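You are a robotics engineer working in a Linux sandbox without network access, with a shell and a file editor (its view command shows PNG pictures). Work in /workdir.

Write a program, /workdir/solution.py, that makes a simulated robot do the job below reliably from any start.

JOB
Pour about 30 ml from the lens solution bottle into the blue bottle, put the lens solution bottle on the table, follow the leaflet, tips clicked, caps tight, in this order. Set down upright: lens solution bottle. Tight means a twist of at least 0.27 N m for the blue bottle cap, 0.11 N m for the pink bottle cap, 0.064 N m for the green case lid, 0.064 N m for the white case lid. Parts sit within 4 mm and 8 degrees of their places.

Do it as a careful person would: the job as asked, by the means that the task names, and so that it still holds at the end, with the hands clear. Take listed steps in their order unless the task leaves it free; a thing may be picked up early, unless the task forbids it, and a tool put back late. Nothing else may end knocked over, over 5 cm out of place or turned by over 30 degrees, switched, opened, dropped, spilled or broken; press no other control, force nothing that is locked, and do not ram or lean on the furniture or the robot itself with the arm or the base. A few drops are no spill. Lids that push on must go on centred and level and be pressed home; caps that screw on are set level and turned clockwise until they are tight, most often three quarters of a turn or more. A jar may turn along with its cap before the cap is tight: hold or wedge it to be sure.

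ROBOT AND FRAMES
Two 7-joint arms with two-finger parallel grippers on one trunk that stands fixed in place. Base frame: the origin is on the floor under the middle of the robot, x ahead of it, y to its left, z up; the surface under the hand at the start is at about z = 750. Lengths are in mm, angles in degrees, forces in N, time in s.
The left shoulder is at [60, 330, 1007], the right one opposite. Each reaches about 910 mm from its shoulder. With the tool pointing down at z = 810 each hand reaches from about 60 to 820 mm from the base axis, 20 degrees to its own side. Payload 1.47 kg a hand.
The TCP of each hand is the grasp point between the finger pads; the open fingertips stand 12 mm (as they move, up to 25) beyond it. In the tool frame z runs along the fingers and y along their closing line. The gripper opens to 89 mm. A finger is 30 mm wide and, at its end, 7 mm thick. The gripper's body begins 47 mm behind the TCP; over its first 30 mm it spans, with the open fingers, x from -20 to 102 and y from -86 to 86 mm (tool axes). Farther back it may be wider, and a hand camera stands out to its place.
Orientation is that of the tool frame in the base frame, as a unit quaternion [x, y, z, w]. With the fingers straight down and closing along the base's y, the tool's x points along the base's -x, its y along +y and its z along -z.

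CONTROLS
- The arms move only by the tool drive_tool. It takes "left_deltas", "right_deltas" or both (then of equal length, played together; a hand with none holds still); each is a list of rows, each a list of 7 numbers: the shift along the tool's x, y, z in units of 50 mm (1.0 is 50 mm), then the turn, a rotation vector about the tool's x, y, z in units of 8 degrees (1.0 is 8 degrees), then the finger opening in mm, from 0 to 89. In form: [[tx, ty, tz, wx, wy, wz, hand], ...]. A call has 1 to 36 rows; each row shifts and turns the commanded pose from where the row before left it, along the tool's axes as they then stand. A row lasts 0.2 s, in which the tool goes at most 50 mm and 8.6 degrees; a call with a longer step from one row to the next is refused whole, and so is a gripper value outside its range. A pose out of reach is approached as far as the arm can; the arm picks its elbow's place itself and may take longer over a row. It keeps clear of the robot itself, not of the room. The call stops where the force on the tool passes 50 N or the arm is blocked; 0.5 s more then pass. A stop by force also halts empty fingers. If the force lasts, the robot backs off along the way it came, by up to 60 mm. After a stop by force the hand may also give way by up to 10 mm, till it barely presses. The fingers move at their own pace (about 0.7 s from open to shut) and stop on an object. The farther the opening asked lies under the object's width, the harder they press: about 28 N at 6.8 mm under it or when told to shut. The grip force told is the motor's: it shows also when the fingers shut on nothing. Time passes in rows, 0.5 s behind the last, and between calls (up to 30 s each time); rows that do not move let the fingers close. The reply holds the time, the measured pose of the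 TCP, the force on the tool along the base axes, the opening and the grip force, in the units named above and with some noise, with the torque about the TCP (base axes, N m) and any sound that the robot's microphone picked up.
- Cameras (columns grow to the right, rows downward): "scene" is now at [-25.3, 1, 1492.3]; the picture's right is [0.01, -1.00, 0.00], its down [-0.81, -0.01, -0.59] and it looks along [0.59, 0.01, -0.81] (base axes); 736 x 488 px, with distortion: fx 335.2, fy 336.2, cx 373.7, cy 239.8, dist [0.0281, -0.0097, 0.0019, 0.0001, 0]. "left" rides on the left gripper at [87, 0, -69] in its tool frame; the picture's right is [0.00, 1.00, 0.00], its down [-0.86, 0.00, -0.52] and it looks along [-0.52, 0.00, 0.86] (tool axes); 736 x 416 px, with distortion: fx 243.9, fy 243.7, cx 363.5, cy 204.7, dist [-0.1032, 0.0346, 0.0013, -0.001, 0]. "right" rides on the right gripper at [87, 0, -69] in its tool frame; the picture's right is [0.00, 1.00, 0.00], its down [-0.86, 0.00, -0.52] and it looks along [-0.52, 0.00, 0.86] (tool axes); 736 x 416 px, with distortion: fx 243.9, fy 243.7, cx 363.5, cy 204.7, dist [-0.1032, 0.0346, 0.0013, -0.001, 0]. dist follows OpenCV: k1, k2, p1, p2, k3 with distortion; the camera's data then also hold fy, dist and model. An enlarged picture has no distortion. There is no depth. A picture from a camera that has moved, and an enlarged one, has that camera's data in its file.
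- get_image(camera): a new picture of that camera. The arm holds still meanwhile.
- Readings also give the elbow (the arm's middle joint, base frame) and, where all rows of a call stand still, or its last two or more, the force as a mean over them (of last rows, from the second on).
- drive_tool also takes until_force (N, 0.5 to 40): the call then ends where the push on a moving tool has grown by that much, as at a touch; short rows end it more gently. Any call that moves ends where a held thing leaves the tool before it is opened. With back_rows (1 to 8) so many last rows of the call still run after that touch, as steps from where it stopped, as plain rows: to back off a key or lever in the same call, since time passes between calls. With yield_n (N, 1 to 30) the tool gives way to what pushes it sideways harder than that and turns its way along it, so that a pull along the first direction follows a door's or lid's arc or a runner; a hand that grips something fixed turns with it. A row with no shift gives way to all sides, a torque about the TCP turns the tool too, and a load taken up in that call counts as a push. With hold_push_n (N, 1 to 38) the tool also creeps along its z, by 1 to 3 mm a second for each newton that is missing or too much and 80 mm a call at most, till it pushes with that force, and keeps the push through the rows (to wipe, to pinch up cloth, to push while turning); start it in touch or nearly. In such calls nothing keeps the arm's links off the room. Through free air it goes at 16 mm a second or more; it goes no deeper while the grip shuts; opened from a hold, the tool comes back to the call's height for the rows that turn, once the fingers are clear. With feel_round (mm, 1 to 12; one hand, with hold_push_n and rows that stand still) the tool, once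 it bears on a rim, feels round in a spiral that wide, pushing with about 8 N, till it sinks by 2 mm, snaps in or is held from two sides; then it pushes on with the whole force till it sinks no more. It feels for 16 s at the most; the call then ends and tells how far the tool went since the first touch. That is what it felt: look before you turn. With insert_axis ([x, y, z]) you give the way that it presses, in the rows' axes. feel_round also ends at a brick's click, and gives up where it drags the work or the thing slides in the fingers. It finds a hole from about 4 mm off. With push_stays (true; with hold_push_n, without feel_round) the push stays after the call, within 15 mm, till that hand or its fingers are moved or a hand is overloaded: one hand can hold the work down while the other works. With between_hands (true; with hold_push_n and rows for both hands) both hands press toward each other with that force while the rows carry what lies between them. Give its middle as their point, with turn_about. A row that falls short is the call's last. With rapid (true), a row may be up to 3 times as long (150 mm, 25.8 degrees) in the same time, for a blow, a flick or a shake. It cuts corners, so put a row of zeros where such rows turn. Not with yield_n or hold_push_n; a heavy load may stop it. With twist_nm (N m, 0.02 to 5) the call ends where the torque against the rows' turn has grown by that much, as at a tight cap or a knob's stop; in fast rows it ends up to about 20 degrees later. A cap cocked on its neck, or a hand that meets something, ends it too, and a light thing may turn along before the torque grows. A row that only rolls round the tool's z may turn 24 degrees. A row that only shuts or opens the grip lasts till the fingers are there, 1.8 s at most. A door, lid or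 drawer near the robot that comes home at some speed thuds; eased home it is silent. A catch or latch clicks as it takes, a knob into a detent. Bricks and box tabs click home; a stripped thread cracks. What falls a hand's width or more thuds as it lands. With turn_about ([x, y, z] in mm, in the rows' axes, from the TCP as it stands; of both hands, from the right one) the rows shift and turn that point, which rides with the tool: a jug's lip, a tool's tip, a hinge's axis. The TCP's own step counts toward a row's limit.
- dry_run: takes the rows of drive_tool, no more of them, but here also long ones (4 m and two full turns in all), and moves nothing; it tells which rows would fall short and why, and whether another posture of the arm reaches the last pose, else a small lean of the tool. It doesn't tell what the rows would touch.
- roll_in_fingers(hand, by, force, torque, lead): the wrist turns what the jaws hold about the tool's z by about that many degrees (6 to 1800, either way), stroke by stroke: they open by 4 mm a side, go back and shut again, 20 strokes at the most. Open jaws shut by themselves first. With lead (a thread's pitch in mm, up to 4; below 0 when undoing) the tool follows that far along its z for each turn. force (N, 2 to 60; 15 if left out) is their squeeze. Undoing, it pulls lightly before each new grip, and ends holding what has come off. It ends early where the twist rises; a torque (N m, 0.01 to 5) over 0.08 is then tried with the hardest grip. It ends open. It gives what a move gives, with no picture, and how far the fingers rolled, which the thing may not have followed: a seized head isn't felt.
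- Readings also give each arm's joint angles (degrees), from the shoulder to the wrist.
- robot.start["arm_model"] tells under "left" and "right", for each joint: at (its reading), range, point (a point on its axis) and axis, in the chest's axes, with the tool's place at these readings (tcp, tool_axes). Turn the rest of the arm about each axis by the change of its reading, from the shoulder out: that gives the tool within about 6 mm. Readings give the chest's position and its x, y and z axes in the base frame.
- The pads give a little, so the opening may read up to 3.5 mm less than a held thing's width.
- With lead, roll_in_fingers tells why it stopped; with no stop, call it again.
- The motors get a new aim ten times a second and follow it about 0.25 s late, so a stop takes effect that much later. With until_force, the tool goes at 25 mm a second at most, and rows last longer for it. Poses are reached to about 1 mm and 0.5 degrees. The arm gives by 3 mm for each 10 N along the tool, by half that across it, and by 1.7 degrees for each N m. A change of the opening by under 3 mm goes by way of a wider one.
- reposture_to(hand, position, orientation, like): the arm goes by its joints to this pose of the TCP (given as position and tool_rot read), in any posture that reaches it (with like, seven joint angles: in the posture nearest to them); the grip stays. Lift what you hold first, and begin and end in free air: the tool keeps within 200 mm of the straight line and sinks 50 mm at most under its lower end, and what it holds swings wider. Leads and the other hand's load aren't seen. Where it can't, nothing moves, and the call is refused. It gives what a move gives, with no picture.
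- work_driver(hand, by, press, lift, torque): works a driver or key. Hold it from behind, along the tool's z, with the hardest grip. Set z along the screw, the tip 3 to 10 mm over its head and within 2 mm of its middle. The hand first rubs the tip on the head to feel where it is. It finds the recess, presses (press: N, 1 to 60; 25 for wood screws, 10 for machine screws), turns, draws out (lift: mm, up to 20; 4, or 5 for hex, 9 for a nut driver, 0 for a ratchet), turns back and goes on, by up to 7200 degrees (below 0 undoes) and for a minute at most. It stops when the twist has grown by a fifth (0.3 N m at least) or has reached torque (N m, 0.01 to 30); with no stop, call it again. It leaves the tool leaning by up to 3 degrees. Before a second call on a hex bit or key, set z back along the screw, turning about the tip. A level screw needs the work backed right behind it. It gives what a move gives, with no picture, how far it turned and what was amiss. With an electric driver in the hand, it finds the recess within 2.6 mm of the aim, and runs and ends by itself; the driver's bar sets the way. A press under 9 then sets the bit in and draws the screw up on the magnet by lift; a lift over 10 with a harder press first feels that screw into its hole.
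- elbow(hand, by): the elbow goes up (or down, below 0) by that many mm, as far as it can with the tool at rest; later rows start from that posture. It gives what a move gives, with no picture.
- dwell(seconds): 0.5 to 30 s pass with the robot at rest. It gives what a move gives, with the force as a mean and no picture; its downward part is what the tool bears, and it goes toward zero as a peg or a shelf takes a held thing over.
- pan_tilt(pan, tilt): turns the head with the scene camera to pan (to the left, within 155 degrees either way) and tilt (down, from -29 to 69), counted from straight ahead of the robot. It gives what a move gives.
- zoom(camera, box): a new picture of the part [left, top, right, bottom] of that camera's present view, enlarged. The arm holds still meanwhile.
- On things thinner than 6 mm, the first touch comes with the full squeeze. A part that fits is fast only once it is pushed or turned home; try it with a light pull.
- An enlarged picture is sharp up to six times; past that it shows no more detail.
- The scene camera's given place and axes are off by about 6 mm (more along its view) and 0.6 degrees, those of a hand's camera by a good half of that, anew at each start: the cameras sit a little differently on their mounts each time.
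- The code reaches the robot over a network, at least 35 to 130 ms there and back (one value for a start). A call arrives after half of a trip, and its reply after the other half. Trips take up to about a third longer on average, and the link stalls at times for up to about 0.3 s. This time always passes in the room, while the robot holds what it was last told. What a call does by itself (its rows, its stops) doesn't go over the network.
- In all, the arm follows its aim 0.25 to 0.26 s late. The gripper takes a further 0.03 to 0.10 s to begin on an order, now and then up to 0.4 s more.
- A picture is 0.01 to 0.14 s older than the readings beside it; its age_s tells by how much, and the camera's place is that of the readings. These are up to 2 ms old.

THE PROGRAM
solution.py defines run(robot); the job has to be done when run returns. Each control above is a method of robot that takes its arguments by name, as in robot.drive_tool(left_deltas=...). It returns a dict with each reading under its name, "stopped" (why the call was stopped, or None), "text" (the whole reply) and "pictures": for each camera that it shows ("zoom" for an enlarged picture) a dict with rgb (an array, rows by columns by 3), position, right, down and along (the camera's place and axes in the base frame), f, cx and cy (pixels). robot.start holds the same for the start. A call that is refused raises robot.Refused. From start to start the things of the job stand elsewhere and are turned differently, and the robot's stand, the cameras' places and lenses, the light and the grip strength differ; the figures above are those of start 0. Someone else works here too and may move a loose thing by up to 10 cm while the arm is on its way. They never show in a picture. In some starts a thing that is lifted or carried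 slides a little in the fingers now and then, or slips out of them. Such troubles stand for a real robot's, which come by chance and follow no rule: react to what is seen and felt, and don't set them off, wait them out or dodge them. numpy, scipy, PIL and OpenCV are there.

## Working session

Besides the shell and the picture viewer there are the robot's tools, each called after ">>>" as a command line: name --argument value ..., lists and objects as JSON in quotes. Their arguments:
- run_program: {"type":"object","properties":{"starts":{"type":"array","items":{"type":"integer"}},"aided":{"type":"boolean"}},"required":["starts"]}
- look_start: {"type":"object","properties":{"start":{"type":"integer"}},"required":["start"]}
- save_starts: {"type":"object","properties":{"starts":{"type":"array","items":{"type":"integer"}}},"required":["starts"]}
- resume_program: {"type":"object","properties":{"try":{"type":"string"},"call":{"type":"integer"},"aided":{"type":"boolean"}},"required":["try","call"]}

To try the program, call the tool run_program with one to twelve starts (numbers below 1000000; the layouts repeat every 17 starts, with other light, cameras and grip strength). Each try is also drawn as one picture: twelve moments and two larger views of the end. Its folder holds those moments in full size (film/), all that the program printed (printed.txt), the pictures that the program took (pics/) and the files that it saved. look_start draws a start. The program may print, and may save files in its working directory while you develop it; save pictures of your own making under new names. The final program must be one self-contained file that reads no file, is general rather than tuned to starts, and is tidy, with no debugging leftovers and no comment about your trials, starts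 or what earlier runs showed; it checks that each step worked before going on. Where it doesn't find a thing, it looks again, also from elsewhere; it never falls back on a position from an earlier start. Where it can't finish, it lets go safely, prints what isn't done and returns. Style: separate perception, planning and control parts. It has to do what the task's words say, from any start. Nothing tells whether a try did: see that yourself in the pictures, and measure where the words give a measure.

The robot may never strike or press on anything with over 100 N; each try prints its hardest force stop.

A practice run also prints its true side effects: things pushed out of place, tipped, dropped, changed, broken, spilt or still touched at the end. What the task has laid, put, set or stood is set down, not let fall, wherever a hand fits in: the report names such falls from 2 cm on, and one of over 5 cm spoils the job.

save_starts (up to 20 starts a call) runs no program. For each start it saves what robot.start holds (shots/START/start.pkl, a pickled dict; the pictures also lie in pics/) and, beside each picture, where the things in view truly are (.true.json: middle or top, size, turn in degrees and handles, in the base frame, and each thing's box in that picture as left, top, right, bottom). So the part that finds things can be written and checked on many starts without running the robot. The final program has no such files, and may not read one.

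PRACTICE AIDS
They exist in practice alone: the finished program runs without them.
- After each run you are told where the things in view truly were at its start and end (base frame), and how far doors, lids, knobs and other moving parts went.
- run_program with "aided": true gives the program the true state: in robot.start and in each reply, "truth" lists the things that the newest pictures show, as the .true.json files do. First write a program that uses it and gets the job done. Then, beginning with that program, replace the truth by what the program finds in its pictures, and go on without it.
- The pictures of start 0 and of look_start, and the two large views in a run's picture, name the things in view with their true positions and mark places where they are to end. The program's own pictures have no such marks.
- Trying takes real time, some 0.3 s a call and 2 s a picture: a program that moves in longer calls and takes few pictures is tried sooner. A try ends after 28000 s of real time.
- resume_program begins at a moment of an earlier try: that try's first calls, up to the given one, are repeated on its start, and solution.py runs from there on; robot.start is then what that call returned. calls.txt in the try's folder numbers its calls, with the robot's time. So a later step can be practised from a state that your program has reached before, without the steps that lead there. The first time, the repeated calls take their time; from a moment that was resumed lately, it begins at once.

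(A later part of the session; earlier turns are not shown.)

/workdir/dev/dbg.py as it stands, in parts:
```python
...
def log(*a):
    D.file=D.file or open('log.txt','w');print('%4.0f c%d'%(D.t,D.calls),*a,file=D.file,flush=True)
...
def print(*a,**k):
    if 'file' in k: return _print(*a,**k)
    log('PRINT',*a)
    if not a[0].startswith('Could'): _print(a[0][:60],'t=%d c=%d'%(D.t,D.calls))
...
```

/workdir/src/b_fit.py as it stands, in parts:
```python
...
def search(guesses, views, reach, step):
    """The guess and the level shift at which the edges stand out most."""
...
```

```bash
cd /workdir && cat src/f_pouring.py src/g_assembly.py src/h_job.py
```

```text
# =============================================================================
# Control: pouring
# =============================================================================

DOSE, ENOUGH, AFTER_RUN = 30.0, 26.5, 5.3
NEWTONS_PER_ML, ML_PER_DEGREE = 0.00981, 12.0


class Pouring(Handling):
    """Fills the blue bottle with one hand while the other hand's camera watches the level."""

    filled = 0.0

    def fill(self):
        if self.filled >= ENOUGH:
            return
        hand = self.take_lens_bottle()
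        watcher = self.other(hand)
        pour, watch = pouring_courses(hand.stance, watcher.stance, self.thing("blue bottle"), self.world)
        self.start_course(pour)
        self.go(watcher, watch.poses[0])
        try:
            for lean in (45, 62, 70):
                self.locate(watcher, "blue bottle", 10)
                self.require_firm_hold(hand)
                self.lean_to(hand, lean)
            self.dose(hand, watcher)
        finally:
            if hand.load:
                self.lean_to(hand, 0)
        self.park(watcher)

    def take_lens_bottle(self):
        """Takes the lens bottle, after moving the blue bottle if the arms have no room to pour where it stands."""
        self.stand_up("blue bottle")
        for _ in range(3):
            lens, bottle = self.thing("lens bottle"), self.thing("blue bottle")
            pick, _ = transfer(self.stances(), lens, resting_places(lens, self.world), 0.0, self.world, SIDE_GRIP)
            places = pouring_places(pick, self.stances(), self.world) if pick else iter(())
            first = next(places, None)
            if first is bottle:
                return self.take(pick, lens.name)
            if first:
                self.move_part(bottle.name, [first, *itertools.islice(places, 2)])
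        raise Setback("there is no way to pour")

    def lean_to(self, hand, lean, speed=15.0, turn=3.0, ease=True):
        """Leans the lens bottle, keeping its lip on the way to the blue bottle's mouth."""
        now = upright_tilt(hand.load) - hand.aim.tilt
        between = [knot for knot in (22, 45, 62, 70, 76) if min(now, lean) + 2 < knot < max(now, lean) - 2]
        path = [pouring_pose(hand.load, self.thing("blue bottle").top, hand.aim.heading, knot)
                for knot in (*sorted(between, reverse=bool(lean < now)), lean)]
        if abs(lean - now) > 10:
            self.check_way(hand, path)
        hand.move(*path, speed=speed, turn=turn, ease=ease)

    def weigh(self, hand):
        return -np.mean([self.robot.dwell(seconds=10)[hand.name + "_mean force"][2] for _ in range(6)])

    def dose(self, hand, watcher):
        """Pours by the level that is seen. The weight lost checks it, and a limit to the lean backs it up."""
        bottle, weight, before = self.thing("blue bottle"), self.weigh(hand), self.filled
        onset = 79.5 - (weight - 3.0) / NEWTONS_PER_ML / ML_PER_DEGREE
        lean, limit = onset - 4.0, onset + 2.5 + (DOSE - before) / ML_PER_DEGREE
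        self.require_firm_hold(hand)
        self.lean_to(hand, lean, speed=3.0, turn=1.0)

        def wall():
            return far_wall(watcher.look(bottle.at(45 * UP), 48), bottle)

        empty = wall()
        for _ in range(5):
            stop_at = max(DOSE - AFTER_RUN, (DOSE + self.filled) / 2)
            while self.filled < stop_at and lean < limit:
                lean += 0.25 if self.filled < 18 else 0.12
                self.lean_to(hand, lean, ease=False)
                self.filled = np.clip(volume_risen_to(empty, wall()), self.filled - 2, self.filled + 10).clip(0)
            self.lean_to(hand, lean - 8, turn=4.0, ease=False)
            weighed = before + (weight - self.weigh(hand)) / NEWTONS_PER_ML
            seen = max(before, np.median([volume_risen_to(empty, wall()) for _ in range(3)]))
            self.filled = seen if abs(seen - weighed) < 10 else weighed
            if self.filled >= ENOUGH:
                return
            lean, limit = lean - 0.5, lean + (DOSE - self.filled) / ML_PER_DEGREE
            self.lean_to(hand, lean, speed=3.0, turn=1.0)
        raise Setback("the blue bottle does not fill")

    def stand_lens_bottle(self):
        """Puts the lens bottle on the table, or makes sure that it stands there."""
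        hand = next((hand for hand in self.hands.values() if hand.load), None)
        if hand:
            self.put_down(hand, resting_places(hand.held, self.world))
            self.park(hand)
        elif self.world.inside_board(self.inspect("lens bottle").p) > -LENS_BOTTLE.radius:
            self.move_part("lens bottle", resting_places(self.thing("lens bottle"), self.world), SIDE_GRIP)


# =============================================================================
# Control: the steps of the leaflet
# =============================================================================

PECKS = [np.zeros(3)] + [reach * bearing(angle) for reach in (0.9, 1.8) for angle in (0, 180, 90, 270)]
TIGHT = {"blue cap": 0.27, "pink cap": 0.11, "green lid": 0.064, "white lid": 0.064}
THREAD_PITCH = 3.0
THREAD_LENGTH = {CAP: 4.0, LID: 3.0}


class Assembly(Handling):
    """Seats the parts in the caddy and screws the caps and lids tight."""

    def fetch(self, name):
        """Takes a part in a hand that can bring it to its seat, if need be by way of the board's middle."""
        for _ in range(2):
            self.stand_up(name)
            thing, seat = self.thing(name), self.world.in_its_seat(name)
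            course, _ = transfer(self.stances(), thing, [seat], SEATS[name].depth, self.world)
            if course:
                return self.take(course, name)
            self.move_part(name, standing_places(thing, self.world, vec(400, 0, 0)))
        raise Setback(f"no arm can bring the {name} to its place")

    def seat(self, name):
        if name in self.world.seated:
            self.confirm_seated(name)
            return
        seat, hand = SEATS[name], self.fetch(name)
        self.start_course(put_course(hand.stance, self.world.in_its_seat(name), seat.depth, self.room(hand)))
        hand.move(hand.aim.shifted(-12 * bearing(hand.aim.heading)), speed=10.0)
        self.locate(hand, seat.base, 12 if seat.base == "caddy" else 6)
        self.require_firm_hold(hand)
        target = self.world.in_its_seat(name)
        self.insert(hand, target)
        self.let_go(hand, target)
        self.world.note_seated(name)
        self.check_seated(self.locate(hand, name, 4))
        self.park(hand)

    def check_seated(self, thing):
        if flat_distance(thing.p, self.world.in_its_seat(thing.name).p) > 4.0:
            raise Setback(f"the {thing.name} sits off its place")

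    def confirm_seated(self, name):
        """A second look at a part that seemed to be amiss; if it really is, it counts as loose again."""
        try:
            self.inspect(name)
        except Setback:
            if self.world.things[name].match == 0.0:
                self.world.note_seated(name, False)
            raise

    def insert(self, hand, target):
        """Lowers the part by touch till it is home; where it catches on a rim, tries again a little to the side."""
        seat = SEATS[target.name]
        for offset in PECKS:
            pose = pose_holding(hand.load, target, hand.aim.heading).shifted(offset)
            entry = pose.raised(seat.depth + 2.5)
            if not hand.touch(entry.raised(2), 4.0, speed=4.0):
                hand.settle(entry)
                hand.touch(pose.raised(-4 - 0.8 * seat.push), seat.push, speed=1.5)
            if target.shape is TIP and "snap" in hand.reply["text"]:
                return
            if hand.held.p[2] > target.p[2] + 2.0:
                self.check_load(hand)
            if -3.0 < hand.held.p[2] - target.p[2] < 2.0:
                return
            if hand.held.p[2] < target.p[2]:
                break
            hand.move(hand.aim.at_height(max(entry.p[2], hand.p[2]) + 3), speed=5.0)
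        hand.move(hand.aim.at_height(entry.p[2] + 30), speed=8.0)
        raise Setback(f"the {target.name} does not go in")

    def tighten_cap(self, name):
        cap, bottle = self.thing(name), self.thing(name.replace("cap", "bottle"))
        hold, turn = capping_courses(self.stances(), cap, bottle, self.world)
        holder = self.start_course(hold)
        shift = (self.locate(holder, name, 8).p - bottle.p) * (1, 1, 0)
        before, pose = (pose.shifted(shift) for pose in hold.poses)
        holder.move(before, speed=10.0)
        try:
            if holder.touch(pose, 6.0, speed=4.0):
                raise Setback(f"the fingers met something at the {bottle.name}")
            holder.settle(pose, within=0.6)
            self.close_on(holder, bottle)
            self.screw(name, turn)
        finally:
            holder.grip(hold.width)
            holder.move(before, speed=10.0)
        self.park_empty_hands()

    def tighten_lid(self, name):
        self.screw(name, lid_course(self.stances(), self.thing(name), self.world))
        self.park_empty_hands()

    def screw(self, name, course):
        """Turns a cap or lid clockwise, stroke by stroke, till it is well past the twist that counts as tight."""
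        hand = self.start_course(course)
        thing, before = self.locate(hand, name, 6), hand.aim
        start, span = turning_pose(thing, course.poses[1].heading), course.poses[1].heading - course.poses[-1].heading
        wanted, enough = 1.3 * TIGHT[name] + 0.07, 1.15 * TIGHT[name] + 0.03
        twists, turned = [0.0], 0.0
        try:
            hand.move(start.at_height(before.p[2] - 20), speed=10.0)
            if hand.touch(start, 6.0, speed=3.0):
                raise Setback(f"the fingers met something at the {name}")
            hand.settle(start)
            while twists[-1] < wanted and sum(twist > enough for twist in twists) < 3:
                if turned > 900:
                    raise Setback(f"the {name} does not get tight")
                hand.move(start, ease=False)
                self.close_on(hand, thing)
                twists.append(self.stroke(hand, start.turned(-span).raised(-1.5), wanted, twists[-1]))
                turned += start.heading - hand.aim.heading
                hand.grip(course.width)
        finally:
            lowest = self.world.in_its_seat(name).p[2] - THREAD_LENGTH[thing.shape]
            self.world.update(replace(thing, p=at_height(thing.p, max(thing.p[2] - THREAD_PITCH * turned / 360, lowest))))
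            hand.grip(course.width)
            hand.move(hand.aim.at_height(before.p[2]), speed=10.0)
        self.locate(hand, name, 4)

    def stroke(self, hand, end, wanted, twist):
        """One clockwise stroke, quick while the thread runs free and in small steps after; returns the twist."""
        if twist < 0.05:
            hand.follow([end], ease=False, twist_nm=0.08)
            twist = self.twist(hand)
        else:
            twist = 0.0
        while twist < wanted and hand.aim.heading > end.heading + 1:
            hand.move(replace(end, heading=max(hand.aim.heading - 2.5, end.heading)), ease=False)
            twist = self.twist(hand)
        return twist

    def twist(self, hand):
        readings = [hand.moment[2]]
        while np.mean(readings) > 0.04 and len(readings) < 3:
            hand.hold_still(1)
            readings.append(hand.moment[2])
        return np.mean(readings)


# =============================================================================
# Control: the whole job
# =============================================================================

class Job(Pouring, Assembly):
    """Runs the steps in their order; after a setback it looks over the table again and repeats the step."""

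    ATTEMPTS = 8

    def steps(self):
        def each(words, action, *names):
            return [(words.format(name), functools.partial(action, name)) for name in names]

        return [
            ("find the parts", self.get_ready),
            ("pour 30 ml into the blue bottle", self.fill),
            ("stand the lens bottle on the table", self.stand_lens_bottle),
            *each("seat the {}", self.seat, "blue bottle", "pink bottle", "blue tip", "pink tip", "blue cap", "pink cap"),
            *each("tighten the {}", self.tighten_cap, "blue cap", "pink cap"),
            *each("seat the {}", self.seat, "case", "green lid"),
            *each("tighten the {}", self.tighten_lid, "green lid"),
            *each("seat the {}", self.seat, "white lid"),
            *each("tighten the {}", self.tighten_lid, "white lid"),
            ("check the finished set", self.check_result),
        ]

    def carry_out(self):
        steps = self.steps()
        try:
            while steps and self.achieve(*steps[0]):
                del steps[0]
        finally:
            self.achieve("clear the hands", self.clear_hands)
        print("Not done: " + "; ".join(words for words, _ in steps) if steps else "The job is done.")

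    def achieve(self, words, action):
        for attempt in range(self.ATTEMPTS):
            try:
                if self.world:
                    self.world.attempt = attempt
                if attempt:
                    self.park_empty_hands()
                    self.survey(attempt)
                    self.clear_hands()
                action()
                return True
            except (Setback, self.robot.Refused) as setback:
                print(f"Could not {words} at attempt {attempt + 1}: {setback}")
        return False

    def clear_hands(self):
        self.park_empty_hands()
        for hand in self.hands.values():
            if hand.load:
                self.put_down(hand, resting_places(hand.held, self.world))
                self.park(hand)

    def get_ready(self):
        """Finds the parts, and how the cameras sit; a part that stays unseen is looked for again when its turn comes."""
        if not self.world:
            for hand in self.hands.values():
                hand.untwist()
            self.survey(0)
        for name in PARTS if self.world.attempt < 2 else ():
            self.thing(name)
        for hand in self.hands.values():
            if not hand.camera.shift.any():
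                self.calibrate_camera(hand)

    def check_result(self):
        for name in ("lens bottle", *TIGHT):
            self.inspect(name)


def run(robot):
    Job(robot).carry_out()
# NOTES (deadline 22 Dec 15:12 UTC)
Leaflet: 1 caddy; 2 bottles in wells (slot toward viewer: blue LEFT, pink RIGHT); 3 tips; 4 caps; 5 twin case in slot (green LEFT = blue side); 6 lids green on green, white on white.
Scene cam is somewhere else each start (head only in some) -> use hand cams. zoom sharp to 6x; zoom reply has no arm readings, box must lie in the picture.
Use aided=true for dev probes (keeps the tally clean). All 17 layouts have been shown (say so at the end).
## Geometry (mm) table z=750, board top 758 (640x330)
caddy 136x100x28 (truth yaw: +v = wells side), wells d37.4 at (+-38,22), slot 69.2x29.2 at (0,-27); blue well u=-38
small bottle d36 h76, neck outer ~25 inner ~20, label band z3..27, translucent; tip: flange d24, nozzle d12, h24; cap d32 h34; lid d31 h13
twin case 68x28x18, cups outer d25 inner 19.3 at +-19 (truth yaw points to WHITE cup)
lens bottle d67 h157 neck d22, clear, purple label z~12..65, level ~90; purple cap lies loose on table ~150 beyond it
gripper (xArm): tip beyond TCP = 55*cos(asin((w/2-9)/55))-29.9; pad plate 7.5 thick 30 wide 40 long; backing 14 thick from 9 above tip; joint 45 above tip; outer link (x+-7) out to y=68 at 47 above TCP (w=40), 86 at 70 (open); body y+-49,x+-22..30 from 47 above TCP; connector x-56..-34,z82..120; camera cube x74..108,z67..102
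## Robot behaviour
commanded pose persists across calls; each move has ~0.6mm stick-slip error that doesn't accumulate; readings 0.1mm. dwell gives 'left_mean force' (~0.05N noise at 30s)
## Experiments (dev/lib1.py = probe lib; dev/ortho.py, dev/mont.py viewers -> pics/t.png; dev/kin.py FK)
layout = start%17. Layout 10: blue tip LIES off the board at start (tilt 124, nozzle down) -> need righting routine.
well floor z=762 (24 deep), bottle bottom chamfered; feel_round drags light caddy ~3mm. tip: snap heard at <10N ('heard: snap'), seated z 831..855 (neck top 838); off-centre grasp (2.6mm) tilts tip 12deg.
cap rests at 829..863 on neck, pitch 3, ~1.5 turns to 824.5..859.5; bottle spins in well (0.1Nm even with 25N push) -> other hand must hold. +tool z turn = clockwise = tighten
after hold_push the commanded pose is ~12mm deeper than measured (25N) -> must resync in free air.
POUR (run 012): left hand side grasp, camera ON TOP: Rg=Rz(az)@Ry(-(90-20))@DOWN@Rz(180), 72 above table; tip about closing axis; right cam watches at el 25. weight 2.95N, onset ~79deg, ~12ml/deg; slow flow dribbles back ~10mm along the neck. Level visible in blue bottle.
dry_run reply text: 'every row is in reach' | 'left hand would fall short: ...'. drive: '<hand> hand out of reach' in text.
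```

```bash
cd /workdir && cat dev/dbg.py && cat dev/vw.py && cat dev/rep.sh && ls runs | tail -20 && ls runs/034_start3 | head -20
```

```text
import pickle,time
np.set_printoptions(precision=2,suppress=True,linewidth=200)
TN={'caddy':'travel caddy','case':'twin case','lens bottle':'lens solution bottle','blue bottle':'blue bottle','pink bottle':'pink bottle','blue cap':'blue bottle cap','pink cap':'pink bottle cap','blue tip':'blue dropper tip','pink tip':'pink dropper tip','green lid':'green case lid','white lid':'white case lid'}
SKIP=('time','left_','right_','chest','head')
def notes(rep): return [l[:150] for l in rep['text'].split('\n') if not l.startswith(SKIP) and 'joints allow' not in l and not l.startswith(('pictures','truth'))]
class D: t=0;n=0;truth={};last=None;calls=0;file=None;keep=True
def log(*a):
    D.file=D.file or open('log.txt','w');print('%4.0f c%d'%(D.t,D.calls),*a,file=D.file,flush=True)
class Spy:
    def __init__(s,robot): s.r=robot;s.start=robot.start;s.Refused=robot.Refused
    def __getattr__(s,k):
        def call(**kw):
            rep=getattr(s.r,k)(**kw);D.calls+=1;D.t=rep.get('time',D.t)
            if rep.get('truth'): D.truth={t['name']:t for t in rep['truth']};watch(k,rep)
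            if k not in('zoom','get_image','dry_run'):
                n=[x for x in notes(rep) if 'changed by as much' not in x and 'twist' not in x and 'torque' not in x]
                if n and k!='dwell': log('   !',k,*n)
            return rep
        return call
def watch(k,rep):
    J=getattr(D,'job',None)
    if not J or k not in('zoom','get_image'): return
    held=[h.load.name for h in J.hands.values() if h.load]
    for n,t in D.truth.items():
        if 'centre' not in t or 'tilt' not in t: continue
        c=np.array(t['centre']);o=D.old.get(n);D.old[n]=(c,t['tilt'])
        if n in [TN[x] for x in held]: D.old[n]=None
        elif o and (np.linalg.norm(c-o[0])>2.5 or abs(t['tilt']-o[1])>5) and not(n[-3:] in('cap','lid') and np.linalg.norm(c-o[0])<5): log('   MOVED',n,o[0],'->',c,'tilt',t['tilt'])
D.old={}
def tr(name):
    t=D.truth.get(TN[name]);return t and (np.array(t['centre']),t['yaw'],t['tilt'])
def cmp(thing):
    t=tr(thing.name)
    return 'm%.2f'%thing.match+(' at %s err %s lean %.0f/%d'%(thing.middle,thing.middle-t[0],thing.lean,t[2])+('' if thing.shape.round else ' yaw %.1f'%wrap(thing.yaw-t[1])) if t else ' at %s'%thing.middle)
def plain(t): return t and (t.name,t.p,t.R,t.match)
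def wrap_fn(cls,name,after=None,before=None):
    f=getattr(cls,name) if cls else globals()[name]
    def g(*a,**k):
        if before: before(*a,**k)
        try: r=f(*a,**k)
        except Setback as e:
            if not getattr(e,'told',0): log('   SETBACK in',name,e);e.told=1
            raise
        if after: after(r,*a,**k)
        return r
    setattr(cls,name,g) if cls else globals().__setitem__(name,g)
def keep(view,hand,picture):
    D.n+=1;J=D.job
    pickle.dump({**picture,'rgb':None,'png':cv2.imencode('.png',picture['rgb'][:,:,::-1])[1],'tcp':hand.p,'R':hand.R,'width':hand.width,'hand':hand.name,'truth':list(D.truth.values()),'t':D.t,
      'camera':(hand.camera.board_colour,hand.camera.shift,hand.camera.twist),'things':[plain(t) for t in J.world.others()] if J.world else [],'load':plain(hand.load),
      'other':(lambda o:(o.p,o.R,o.width,plain(o.load),o.stance.spheres()))(J.other(hand))},open('v%03d.pk'%D.n,'wb'))
def keep2(view,hand,picture): keep(view,hand,{**picture,'position':view.given_eye,**dict(zip(('right','down','along'),view.given_axes))})
wrap_fn(Hand,'view_of',keep2)
wrap_fn(Handling,'__init__',lambda r,s,robot:setattr(D,'job',s))
wrap_fn(None,'locate',lambda r,t,v,reach:log(' v%d'%D.n,'see',t.name,cmp(r),'moved %.1f'%flat_distance(r.p,t.p)))
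def loadlog(r,s,h):
    t=tr(h.load.name);log(' v%d'%D.n,'load',h.load.name,r,D.fit,'true',t and h.R.T@(t[0]-h.held.middle),t and 'lean %.0f/%d'%(h.held.lean,t[2]),'w',h.width)
wrap_fn(Handling,'check_load',loadlog)
wrap_fn(None,'slid_down',lambda r,h,v:setattr(D,'fit','m%.2f/%.2f s%.1f'%(r.match,h.match,h.p[2]-r.p[2])))
wrap_fn(None,'track_glass',lambda r,h,v,R:setattr(D,'fit','m%.2f %s'%(r.match,R.T@(r.top-h.top))))
wrap_fn(None,'locate_loose',lambda r,t,*a:abs(r.lean-t.lean)>5 and log('  refit',cmp(r)))
wrap_fn(Handling,'survey',lambda r,s,a:log('survey',*['%s %s/%.2f'%(n,'%.0f'%flat_distance(t.middle,tr(n)[0]) if tr(n) else '?',t.match) for n,t in s.world.things.items()],len(s.world.clutter)))
wrap_fn(Handling,'calibrate_camera',lambda r,s,h:log('cal',h.name,h.camera.shift,h.camera.twist,cmp(s.world.things['caddy'])))
wrap_fn(Handling,'take',None,lambda s,c,n:log('take',n,c and '%s h%.0f t%.0f cost %.1f'%(c.end.chain.name,c.end.pose.heading,c.end.pose.tilt,c.cost)))
wrap_fn(Handling,'close_on',lambda r,s,h,t:h.load is None and t.name not in s.world.seated and log('  grip',h.width,h.reply[h.name+'_grip_force'],h.force))
wrap_fn(Handling,'put_down',None,lambda s,h,t:log('put_down',h.load.name))
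wrap_fn(Arm,'touch',lambda r,h,g,*a,**k:log('  touch',r,'short',h.p-g.p,'F',h.force))
wrap_fn(Assembly,'insert',lambda r,s,h,t:log('  inserted',h.held.p-t.p))
wrap_fn(Assembly,'screw',None,lambda s,n,c:log('screw',n,c and '%s h%.0f..%.0f'%(c.end.chain.name,c.poses[1].heading,c.end.pose.heading)))
wrap_fn(Assembly,'stroke',lambda r,s,h,e,*a:(r>.04 or np.linalg.norm(h.force)>8) and log('  stroke %.3f'%r,'left %.0f'%(h.aim.heading-e.heading),'F',h.force,'w',h.width))
wrap_fn(None,'volume_risen_to',lambda r,*a:log(' v%d lean'%D.n,[ '%.2f'%h.held.lean for h in D.job.hands.values() if h.load],'%.1f'%r))
wrap_fn(Pouring,'weigh',lambda r,*a:log('  weight %.3f'%r))
wrap_fn(Pouring,'dose',lambda r,s,*a:log('FILLED %.1f'%s.filled))
wrap_fn(Job,'achieve',None,lambda s,w,a:log('STEP',w))
_print=print
def print(*a,**k):
    if 'file' in k: return _print(*a,**k)
    log('PRINT',*a)
    if not a[0].startswith('Could'): _print(a[0][:60],'t=%d c=%d'%(D.t,D.calls))
def run(robot): Job(Spy(robot)).carry_out()
for _n in('travel','move','look'): wrap_fn(Hand,_n)
for _n in('start_course','check_way','locate','thing'): wrap_fn(Handling,_n)
# usage: vw.py cols  run:n[:thing] ...   overlays of believed things
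exec(open('/workdir/dev/env.py').read())
DELTA={}
def fixpose(p,run):
    if run[:3]>'031': return
    d=pickle.load(open('/workdir/shots/%s/start.pkl'%run.split('start')[1],'rb'));h=p['hand'];q=d['pictures'][h];R0=Rotation.from_quat(d[h+'_tool_rot']).as_matrix()
    A=lambda q:np.array([q[k] for k in('right','down','along')])
    m=R0.T@(np.array(q['position'])-d[h+'_position'])
    G=[pickle.load(open(f,'rb')) for f in sorted(glob.glob(f'/workdir/runs/{run}/v*.pk'))[:16]] if (run,h) not in DELTA else []
    G=[g for g in G if g['hand']==h]
    if G: DELTA[run,h]=np.linalg.lstsq(np.vstack([np.hstack([g['R'],np.eye(3)]) for g in G]),np.concatenate([g['position']-g['tcp'] for g in G]),rcond=None)[0]
    p['position']=p['tcp']+p['R']@DELTA[run,h][:3]
def lv(run,n):
    p=loadpk(glob.glob(f'/workdir/runs/{run}/v{int(n):03d}.pk')[0]);fixpose(p,run);v=mkview(p,Camera(*p['camera']))
    mk=lambda t:replace(Thing.named(*t[:3]),match=t[3])
    v.things={t[0]:mk(t) for t in p['things']};v.load=p['load'] and mk(p['load']);v.T={t['name']:t for t in p['truth']}
    v.hide_spheres(*p['other'][4])
    if v.load: v.things[v.load.name]=v.load.carried(p['tcp'],p['R'])
    return v
if __name__=='__main__':
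    ims=[]
    for a in sys.argv[2:]:
        run,n,*nm=a.split(':');v=lv(run.replace('_','_start'),n)
        ts=[v.things[x.replace('_',' ')] for x in nm if x!='fit']
        if 'fit' in nm: ts=[locate(t,unobstructed(v,t,[o for o in v.things.values() if o is not t]),5) for t in ts]
        im=draw(v,ts) if nm else v.rgb;ims.append(cv2.resize(im,None,fx=480/im.shape[1],fy=480/im.shape[1],interpolation=cv2.INTER_AREA))
    tile(ims,int(sys.argv[1]))
#!/bin/bash
# one-screen report of a batch: dev/rep.sh 034
cd /workdir; for d in $(ls -d runs/$1_* | sort -t t -k3 -n); do echo "== ${d#runs/} $(tail -1 $d/log.txt | cut -c1-60) $(grep -h FILLED $d/log.txt | awk '{printf "%s ",$4}') w$(grep -h '  weight' $d/log.txt | awk 'NR==1{a=$4}{b=$4}END{printf "%.0f",(a-b)/.00981}')"; grep -h "PRINT Could\|MOVED\| ! \|refit" $d/log.txt | grep -v "heard: snap$" | sed 's/PRINT Could not//;s/drive_tool//;s/  */ /g;s/; the commanded pose.*//' | cut -c1-${2:-125} | head -${3:-8}; done
030_start1
030_start11
030_start2
030_start3
030_start6
031_start0
033_start0
033_start5
034_start0
034_start1
034_start10
034_start11
034_start2
034_start3
034_start4
034_start5
034_start6
034_start7
034_start8
034_start9
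calls.txt
film
film.png
log.txt
pics
printed.txt
solution.py
v001.pk
v002.pk
v003.pk
v004.pk
v005.pk
v006.pk
v007.pk
v008.pk
v009.pk
v010.pk
v011.pk
v012.pk
v013.pk
```

```bash
cd /workdir && for s in 3 4; do echo == $s; sed -n '/STEP seat the case/,$p' runs/034_start$s/log.txt | cut -c1-170 | head -75; done
```

```text
== 3
 943 c585 STEP seat the case
 943 c585 take case left h6 t0 cost 0.1
 950 c589  v104 see case m0.96 at [524.89 197.32 767.  ] err [0.89 0.32 0.  ] lean 0/0 yaw -0.1 moved 1.7
 953 c591   touch False short [ 0.81  0.28 -0.33] F [0.2 0.  0. ]
 954 c593  v105 see case m0.91 at [524.66 197.2  767.  ] err [0.66 0.2  0.  ] lean 0/0 yaw -0.0 moved 0.3
 958 c597   grip 62.8 27.7 [ 0.01 -0.07  0.25]
 973 c606  v107 see caddy m0.93 at [ 547.14 -150.91  771.41] err [ 0.14  0.09 -0.59] lean 0/0 yaw 0.4 moved 0.5
 973 c607  v108 load case False m0.42/0.91 s3.5 true [-0.01  0.01 -1.2 ] lean 0/0 w 61.6
 973 c607 PRINT Could not seat the case at attempt 1: the case has shifted in the fingers
 991 c619 survey caddy 0/0.93 white lid 1/0.93 green lid 3/0.54 lens bottle 1/0.78 blue bottle 0/1.00 pink bottle 0/1.00 blue tip 0/1.00 pink tip 0/1.00 blue cap 0/1.00 p
 991 c619 put_down case
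 991 c620  v112 load case False m0.40/0.91 s3.5 true [-0.01  0.01 -1.2 ] lean 0/0 w 61.6
1000 c623   touch True short [ 0.28  0.04 11.5 ] F [-0.3  0.2  0.2]
1005 c627  v113 see case m0.98 at [ 414.35 -144.14  767.  ] err [-0.65 -0.14  0.  ] lean 0/0 yaw -0.0 moved 0.2
1018 c631 take case left h-168 t0 cost 0.9
1026 c635  v114 see case m0.98 at [ 414.26 -144.4   767.  ] err [-0.74 -0.4   0.  ] lean 0/0 yaw 0.1 moved 0.3
1030 c637   touch False short [-1.06 -0.   -0.53] F [0.6 0.3 0. ]
1031 c639  v115 see case m0.86 at [ 413.88 -143.98  767.  ] err [-1.12  0.02  0.  ] lean 0/0 yaw -0.0 moved 0.6
1032 c640   grip 62.8 27.8 [-0.36 -0.09 -0.06]
1042 c648  v117 see caddy m0.93 at [ 547.21 -150.9   771.41] err [ 0.21  0.1  -0.59] lean 0/0 yaw 0.5 moved 0.1
1042 c649  v118 load case True m0.95/0.86 s-0.0 true [-0.91 -0.42 -0.01] lean 0/0 w 62.8
1044 c650   touch False short [ 0.43  0.2  -0.01] F [-0.2  0.5 -0.3]
1048 c653   touch True short [ 0.73 -0.3   9.59] F [-0.2  0.   0.3]
1048 c653   inserted [ 0.65 -0.25  0.79]
1053 c657  v119 see case m0.96 at [ 575.49 -150.83  787.41] err [ 0.49  0.17 -0.59] lean 0/0 yaw 0.6 moved 1.3
1062 c660 STEP seat the green lid
1062 c660 take green lid right h20 t0 cost 0.5
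1069 c664  v120 see green lid m0.98 at [576.83 -28.81 764.5 ] err [-0.17  0.19  0.5 ] lean 0/0 moved 2.3
1072 c666   touch False short [-0.93  0.91  0.17] F [0.3 0.5 0.2]
1074 c668  v121 see green lid m0.92 at [576.8  -28.54 764.5 ] err [-0.2   0.46  0.5 ] lean 0/0 moved 0.3
1077 c672   grip 30.8 28.0 [ 0.09 -0.01  0.19]
1087 c680  v123 see case m0.98 at [ 575.21 -150.91  787.41] err [ 0.21  0.09 -0.59] lean 0/0 yaw 0.3 moved 0.3
1087 c681  v124 load green lid True m1.00/0.99 s0.1 true [-0.47  0.2  -0.6 ] lean 0/0 w 30.8
1090 c682   touch False short [0.37 0.24 0.29] F [ 1.1 -0.7 -0.2]
1094 c686   touch True short [0.17 0.44 6.29] F [-0.8 -0.1  0.7]
1094 c686   inserted [ 0.15  0.42 -0.11]
1099 c690  v125 see green lid m0.99 at [ 575.56 -169.71  796.41] err [ 0.56  0.29 -0.59] lean 0/0 moved 0.3
1109 c694 STEP tighten the green lid
1109 c694 screw green lid right h75..57
1117 c698  v126 see green lid m0.99 at [ 575.46 -169.75  796.41] err [ 0.46  0.25 -0.59] lean 0/0 moved 0.1
1120 c700   touch False short [-0.76 -0.15 -1.34] F [-0.5 -0.8  0.3]
1193 c765   stroke 0.067 left 0 F [-2.37 -2.    2.88] w 30.6
1213 c789   stroke 0.100 left 0 F [-1.83 -1.4   4.81] w 30.4
1219 c795   stroke 0.153 left 16 F [-1.11 -0.55  2.79] w 30.7
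1224 c800  v127 see green lid m0.98 at [ 575.43 -168.43  794.14] err [0.43 0.57 0.14] lean 0/0 moved 1.3
1231 c803 STEP seat the white lid
1231 c803 take white lid left h10 t0 cost 0.5
1238 c807  v128 see white lid m0.95 at [499.83  70.96 764.5 ] err [ 0.83 -0.04  0.5 ] lean 0/0 moved 0.8
1242 c809   touch False short [-0.73 -0.26 -1.33] F [ 0.3 -0.1  0. ]
1243 c811  v129 see white lid m0.66 at [499.52  71.73 764.5 ] err [0.52 0.73 0.5 ] lean 0/0 moved 0.8
1246 c814   grip 30.8 27.9 [0.02 0.2  0.3 ]
1256 c822  v131 see case m0.84 at [ 570.87 -148.77  787.41] err [-5.13  1.23 -0.59] lean 0/0 yaw -14.7 moved 4.8
1256 c823  v132 load white lid True m0.64/0.79 s13.2 true [ -0.89  -0.4  -14.56] lean 0/1 w 30.8
1257 c824   touch False short [-0.67  0.09 -0.27] F [0.8 0.5 0.6]
1262 c828   touch False short [-0.07 -1.21 -0.17] F [-0.5 -0.2 -0.3]
1265 c829    SETBACK in insert the white lid does not go in
1265 c829 PRINT Could not seat the white lid at attempt 1: the white lid does not go in
1276 c838 survey caddy 2/0.93 lens bottle 1/0.78 blue bottle 0/1.00 pink bottle 2/1.00 blue tip 0/1.00 pink tip 2/1.00 blue cap 0/1.00 pink cap 2/1.00 case 5/0.84 green l
1276 c838 put_down white lid
1276 c839  v135 load white lid True m0.63/0.79 s-0.0 true [  0.12  -0.25 -14.16] lean 0/1 w 30.8
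1285 c842   touch False short [ 0.06 -0.58  1.74] F [-0.1 -0.4 -0.4]
1287 c843    SETBACK in put_down the white lid did not meet the table
1287 c843 PRINT Could not seat the white lid at attempt 2: the white lid did not meet the table
1306 c856 survey caddy 2/0.93 lens bottle 920/0.67 blue bottle 0/1.00 pink bottle 2/1.00 blue tip 0/1.00 pink tip 2/1.00 blue cap 0/1.00 pink cap 2/1.00 case 5/0.84 green
1306 c856 put_down white lid
1306 c857  v139 load white lid False m0.14/0.79 s9.1 true [ -0.82   0.07 -14.26] lean 0/1 w 30.8
1313 c860   touch False short [0.26 0.02 0.74] F [-0.2 -1.1  0.1]
1316 c861    SETBACK in put_down the white lid did not meet the table
1316 c861 PRINT Could not seat the white lid at attempt 3: the white lid did not meet the table
1327 c870 survey caddy 2/0.93 lens bottle 919/0.76 blue bottle 0/1.00 pink bottle 2/1.00 blue tip 0/1.00 pink tip 2/1.00 blue cap 0/1.00 pink cap 2/1.00 case 5/0.84 green
1327 c870 put_down white lid
1327 c871  v142 load white lid False m0.13/0.79 s8.9 true [ -0.44  -0.39 -13.66] lean 0/1 w 30.8
1334 c874   touch False short [ 0.15 -0.29  1.84] F [-0.6 -0.2  0.3]
1336 c875    SETBACK in put_down the white lid did not meet the table
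1336 c875 PRINT Could not seat the white lid at attempt 4: the white lid did not meet the table
== 4
 906 c552 STEP seat the case
 906 c552 take case right h-23 t0 cost 0.1
 911 c556  v101 see case m0.96 at [ 504.25 -284.99  767.  ] err [0.25 0.01 0.  ] lean 0/0 yaw 0.4 moved 4.4
 915 c558   touch False short [ 0.45 -1.01 -1.03] F [-0.2  0.  -0.6]
 916 c560  v102 see case m0.94 at [ 503.82 -284.58  767.  ] err [-0.18  0.42  0.  ] lean 0/0 yaw 0.5 moved 0.6
 920 c564   grip 62.6 27.3 [ 0.06 -0.08  0.08]
 935 c573  v104 see caddy m0.96 at [543.56 -28.82 771.63] err [-0.44  0.18 -0.37] lean 0/0 yaw -0.5 moved 0.7
 935 c574  v105 load case True m0.95/0.91 s0.1 true [ 0.46 -0.1  -0.5 ] lean 0/0 w 62.6
 937 c575   touch False short [0.19 0.53 0.27] F [-0.6 -0.3 -0.9]
 945 c582   touch True short [-0.11  0.43  9.17] F [ 0.3 -0.2  0.6]
 945 c582   inserted [-0.13  0.37  0.37]
 949 c586  v106 see case m0.98 at [516.38 -27.28 787.63] err [ 0.38 -0.28 -0.37] lean 0/0 yaw -0.3 moved 0.4
 962 c590 STEP seat the green lid
 962 c590 take green lid right h0 t0 cost 0.5
 968 c594  v107 see green lid m0.94 at [ 391.9  -148.41  764.5 ] err [-0.1  -0.41  0.5 ] lean 0/0 moved 2.6
 971 c596   touch False short [1.   0.31 1.77] F [-0.2  0.  -0.6]
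 972 c598  v108 see green lid m0.91 at [ 392.04 -148.49  764.5 ] err [ 0.04 -0.49  0.5 ] lean 0/0 moved 0.2
 975 c601   grip 30.6 28.0 [ 0.06 -0.03  0.09]
 984 c609  v110 see case m0.88 at [518.   -27.71 787.63] err [ 2.   -0.71 -0.37] lean 0/0 yaw 6.1 moved 1.7
 984 c610  v111 load green lid True m0.99/0.95 s-0.1 true [ 0.72  0.05 -1.2 ] lean 0/0 w 30.6
 986 c611   touch False short [ 1.18 -0.85  0.87] F [-1.6  0.4 -0.3]
 989 c613   touch True short [-0.12  0.85 12.47] F [-0.6 -0.3  0.8]
 990 c615  v112 load green lid True m0.88/0.95 s-0.2 true [ 0.84 -0.2  -1.3 ] lean 0/0 w 30.6
 992 c617   touch False short [ 0.58  0.45 -0.43] F [0.2 0.7 0.6]
 995 c620   touch True short [ 0.08 -0.25 12.47] F [ 0.1 -0.9  0.4]
 996 c622  v113 load green lid True m0.89/0.95 s-0.2 true [ 0.94 -0.24 -1.3 ] lean 0/0 w 30.6
 999 c624   touch False short [ 0.08 -0.45 -0.23] F [ 0.7  0.  -0.8]
1005 c631   touch True short [-0.62  0.95 12.37] F [-0.4  0.3  1.2]
1006 c633  v114 load green lid True m0.84/0.95 s-0.2 true [-0.08 -0.43 -1.4 ] lean 1/0 w 30.6
1008 c635   touch False short [-0.62  0.25 -0.43] F [ 0.1 -0.3  0.2]
1014 c641   touch True short [-0.22 -0.95  4.97] F [ 1.1 -0.2  0.4]
1014 c641   inserted [-0.23 -0.03 -1.43]
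1018 c645  v115 see green lid m1.00 at [516.94  -8.09 796.63] err [-0.06 -0.09 -0.37] lean 0/0 moved 0.6
1027 c649 STEP tighten the green lid
1027 c649 screw green lid left h15..-9
1034 c653  v116 see green lid m1.00 at [516.53  -8.23 796.63] err [-0.47 -0.23 -0.37] lean 0/0 moved 0.4
1038 c655   touch False short [-1.03 -1.27  1.74] F [-0.3 -0.9  3.5]
1046 c664   stroke 0.030 left 0 F [-1.3  0.2  8. ] w 30.9
1113 c721   stroke 0.273 left 6 F [-0.87  0.04  5.47] w 30.8
1118 c726    MOVED blue bottle [567.   9. 800.] -> [564.   8. 800.] tilt 0
1118 c726    MOVED travel caddy [543. -29. 772.] -> [540. -29. 772.] tilt 0
1118 c726    MOVED pink bottle [564. -68. 800.] -> [560. -69. 800.] tilt 0
1118 c726    MOVED twin case [516. -27. 788.] -> [513. -27. 788.] tilt 0
1118 c726    MOVED blue dropper tip [567.   9. 843.] -> [564.   8. 843.] tilt 0
1118 c726    MOVED pink dropper tip [564. -68. 843.] -> [560. -69. 843.] tilt 0
1118 c726  v117 see green lid m0.94 at [514.32  -7.52 794.27] err [-0.68  0.48  0.27] lean 0/0 moved 2.3
1126 c729 STEP seat the white lid
1126 c729 take white lid right h0 t0 cost 0.5
1132 c733  v118 see white lid m0.91 at [256.85 -61.32 764.5 ] err [-0.15 -0.32  0.5 ] lean 0/0 moved 3.4
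1135 c735   touch False short [ 1.35  1.42 -1.03] F [ 0.   0.6 -0.2]
1136 c737  v119 see white lid m0.75 at [257.24 -61.34 764.5 ] err [ 0.24 -0.34  0.5 ] lean 0/0 moved 0.4
1139 c740   grip 30.7 27.6 [ 0.1  -0.06 -0.06]
1148 c748  v121 see case m1.00 at [516.08 -26.65 787.63] err [ 3.08  0.35 -0.37] lean 0/0 yaw -11.2 moved 2.2
1148 c749  v122 load white lid False m0.50/0.83 s11.9 true [-0.15 -0.23 -0.4 ] lean 0/2 w 30.7
1148 c749 PRINT Could not seat the white lid at attempt 1: the white lid has shifted in the fingers
1166 c761 survey caddy 4/0.96 lens bottle 1/0.53 blue bottle 3/1.00 pink bottle 4/1.00 blue tip 3/1.00 pink tip 4/1.00 blue cap 3/1.00 pink cap 4/1.00 case 3/1.00 green l
1166 c761 put_down white lid
1166 c762  v126 load white lid False m0.50/0.83 s11.9 true [-0.15 -0.23 -0.4 ] lean 0/2 w 30.7
1173 c765   touch True short [-0.36 -1.02 11.5 ] F [0.1 0.4 0.3]
1177 c769  v127 see white lid m1.00 at [428.97 -32.78 764.5 ] err [-0.03  0.22  0.5 ] lean 0/0 moved 0.6
1185 c772 take white lid right h20 t0 cost 0.6
1192 c776  v128 see white lid m0.93 at [429.42 -33.02 764.5 ] err [ 0.42 -0.02  0.5 ] lean 0/0 moved 0.5
1195 c778   touch False short [-0.02 -0.38  0.17] F [-0.6  0.6  0.4]
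1196 c780  v129 see white lid m0.69 at [429.24 -33.46 764.5 ] err [ 0.24 -0.46  0.5 ] lean 0/0 moved 0.5
1197 c781   grip 30.7 28.1 [-0.17 -0.1   0.12]
1206 c789  v131 see case m0.89 at [517.6  -27.79 787.63] err [ 4.6  -0.79 -0.37] lean 0/0 yaw -13.9 moved 1.9
1206 c790  v132 load white lid True m0.59/0.70 s13.6 true [  0.08  -0.12 -14.72] lean 0/1 w 30.7
1208 c791   touch False short [ 0.01 -0.18  0.46] F [0.1 0.  0.1]
1212 c793   touch False short [-0.49  0.02  1.46] F [ 0.9  0.3 -0.5]
1214 c794    SETBACK in insert the white lid does not go in
1214 c794 PRINT Could not seat the white lid at attempt 2: the white lid does not go in
1225 c803 survey caddy 4/0.96 lens bottle 2/0.59 blue bottle 3/1.00 pink bottle 4/1.00 blue tip 3/1.00 pink tip 4/1.00 blue cap 3/1.00 pink cap 4/1.00 case 5/0.89 green l
1225 c803 put_down white lid
1225 c804  v135 load white lid True m0.58/0.70 s0.0 true [ -0.49   0.28 -14.82] lean 0/2 w 30.7
1232 c807   touch False short [ 0.14 -0.23  1.48] F [ 0.1 -0.8  0.3]
```

```bash
cd /workdir && python3 dev/vw.py 4 034_3:130:white_lid 034_3:131:case 034_3:132:white_lid 034_3:108:case 034_4:120:white_lid 034_4:121:case 034_4:122:white_lid 034_4:110:case 034_3:130 034_3:131 034_3:132 034_3:106:case
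```

```text
(no output)
```

View /workdir/pics/t.png

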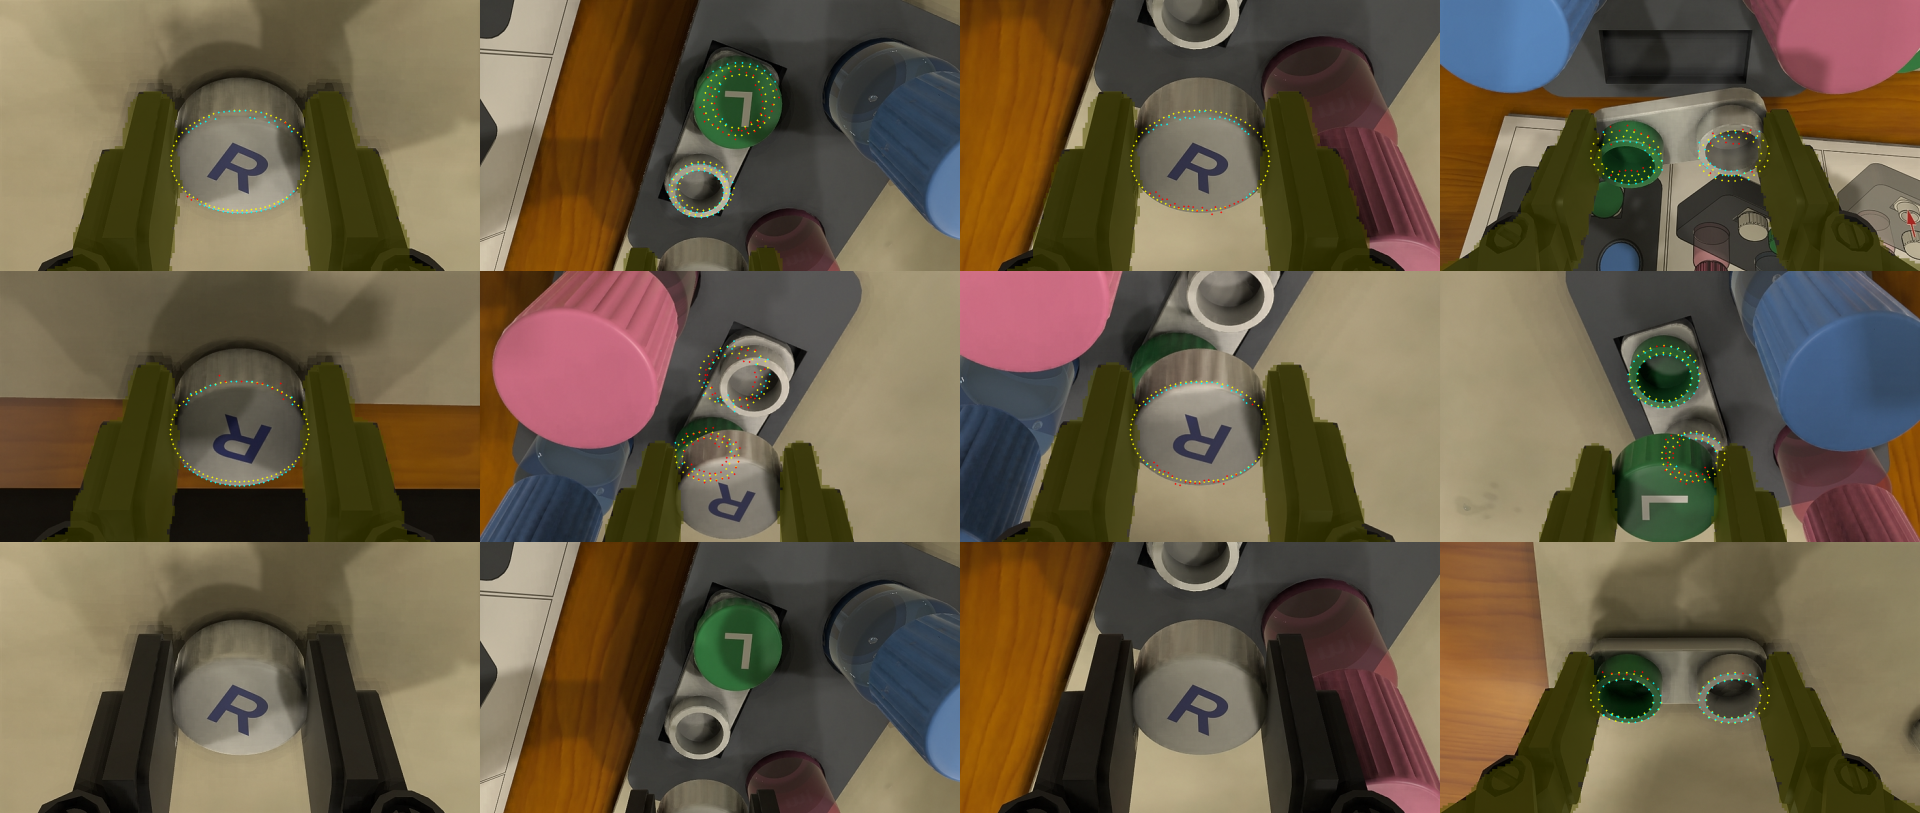

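```bash
cd /workdir && for s in 7 8 10; do echo == $s; grep -n -B6 -m2 "would meet" runs/034_start$s/log.txt | cut -c1-330 | grep -v "survey" | head -16; done; echo; grep -c . runs/034_start*/log.txt | head -20; python3 - <<'E'
import glob,re
from collections import defaultdict
st=defaultdict(list)
for f in sorted(glob.glob('/workdir/runs/034_start*/log.txt')):
    name=None;n=0;on=False
    for l in open(f):
        m=re.search(r'STEP seat the (.*)',l)
        if m: name=m.group(1);on=False
        if ' load ' in l and not on and name: on=True;n=0
        if 'take ' in l: on=False
        if on and 'touch True' in l: n+=1
        if 'inserted' in l: st[name].append(n);on=False
for k,v in st.items(): print(k,v)
E
```

```text
== 7
66- 428 c224   touch False short [ 0.42 -0.15 -0.01] F [-0.4 -1.  -0.2]
67- 436 c229   touch True short [ 0.32 -0.65 10.19] F [ 0.  -0.1  0.8]
68- 436 c229   inserted [ 0.34 -0.78  0.59]
69- 441 c233  v66 see blue bottle m0.75 at [ 323.23 -159.22  799.41] err [ 0.23 -0.22 -0.59] lean 0/0 moved 1.2
70- 450 c237 STEP seat the pink bottle
71- 450 c237 take pink bottle left h-220 t0 cost 1.3
72: 450 c238    SETBACK in travel left hand would fall short: row 9 (row 9: the arm would meet the other arm; short by 49.0 mm and 0.0 degrees; another posture of the arm reaches the last pose)
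73: 450 c238 PRINT Could not seat the pink bottle at attempt 1: left hand would fall short: row 9 (row 9: the arm would meet the other arm; short by 49.0 mm and 0.0 degrees; another posture of the arm reaches the last pose)
== 8
121- 648 c383   touch False short [-1.13  0.41  0.13] F [-0.1  0.1  0.4]
122- 657 c389   touch True short [ 0.57 -0.89  5.23] F [-0.2  0.1  0.9]
123- 657 c389   inserted [ 0.69 -0.97 -1.17]
124- 661 c393  v91 see blue cap m0.88 at [296.3  -63.03 845.97] err [ 0.3  -0.03 -0.03] lean 0/0 moved 1.0
125- 670 c397 STEP seat the pink cap
126- 670 c397 take pink cap left h-150 t0 cost 1.0
127: 670 c398    SETBACK in travel left hand would fall short: row 6, 7 (row 6: the arm would meet the other arm; short by 8.0 mm and 2.0 degrees; another posture of the arm reaches the last pose)
128: 670 c398 PRINT Could not seat the pink cap at attempt 1: left hand would fall short: row 6, 7 (row 6: the arm would meet the other arm; short by 8.0 mm and 2.0 degrees; another posture of the arm reaches the last pose)
== 10
84- 505 c268  v73 see blue tip m0.43 at [275.52 203.5  762.  ] err [ 1.52 -2.5   4.  ] lean 0/124 moved 2.9
85- 505 c268   refit m0.88 at [273.33 205.7  758.5 ] err [-0.67 -0.3   0.5 ] lean 124/124
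86- 505 c268    SETBACK in take the blue tip does not rest as it seemed to
87- 505 c268 PRINT Could not seat the blue tip at attempt 1: the blue tip does not rest as it seemed to
89- 560 c298 take blue tip right h180 t-9 cost 2.6
90: 560 c299    SETBACK in travel right hand would fall short: row 9, 10, 11 (row 9: the arm would meet the other arm; short by 27.0 mm and 7.0 degrees; another posture of the arm reaches the last pose)
91: 560 c299 PRINT Could not seat the blue tip at attempt 2: right hand would fall short: row 9, 10, 11 (row 9: the arm would meet the other arm; short by 27.0 mm and 7.0 degrees; another posture of the arm reaches the last pose)

runs/034_start0/log.txt:262
runs/034_start1/log.txt:320
runs/034_start10/log.txt:117
runs/034_start11/log.txt:278
runs/034_start2/log.txt:222
runs/034_start3/log.txt:304
runs/034_start4/log.txt:259
runs/034_start5/log.txt:306
runs/034_start6/log.txt:300
runs/034_start7/log.txt:339
runs/034_start8/log.txt:257
runs/034_start9/log.txt:245
blue bottle [1, 1, 1, 1, 1, 4, 1, 1, 1, 1, 1, 1]
pink bottle [1, 1, 1, 1, 1, 1, 1, 1, 2, 3, 3, 1]
blue tip [1, 1, 1, 1, 1, 1, 1, 1, 1, 1, 1]
pink tip [1, 1, 1, 1, 1, 1, 1, 1, 1, 1, 1]
blue cap [1, 1, 1, 1, 1, 1, 1, 2, 1, 1, 1]
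pink cap [1, 1, 1, 1, 1, 1, 1, 2, 1, 1, 1]
case [1, 1, 1, 1, 1, 1, 1, 1, 1, 4, 1]
green lid [2, 3, 1, 6, 1, 4, 4, 1, 1, 7, 1]
white lid [2, 1, 1, 1]
```

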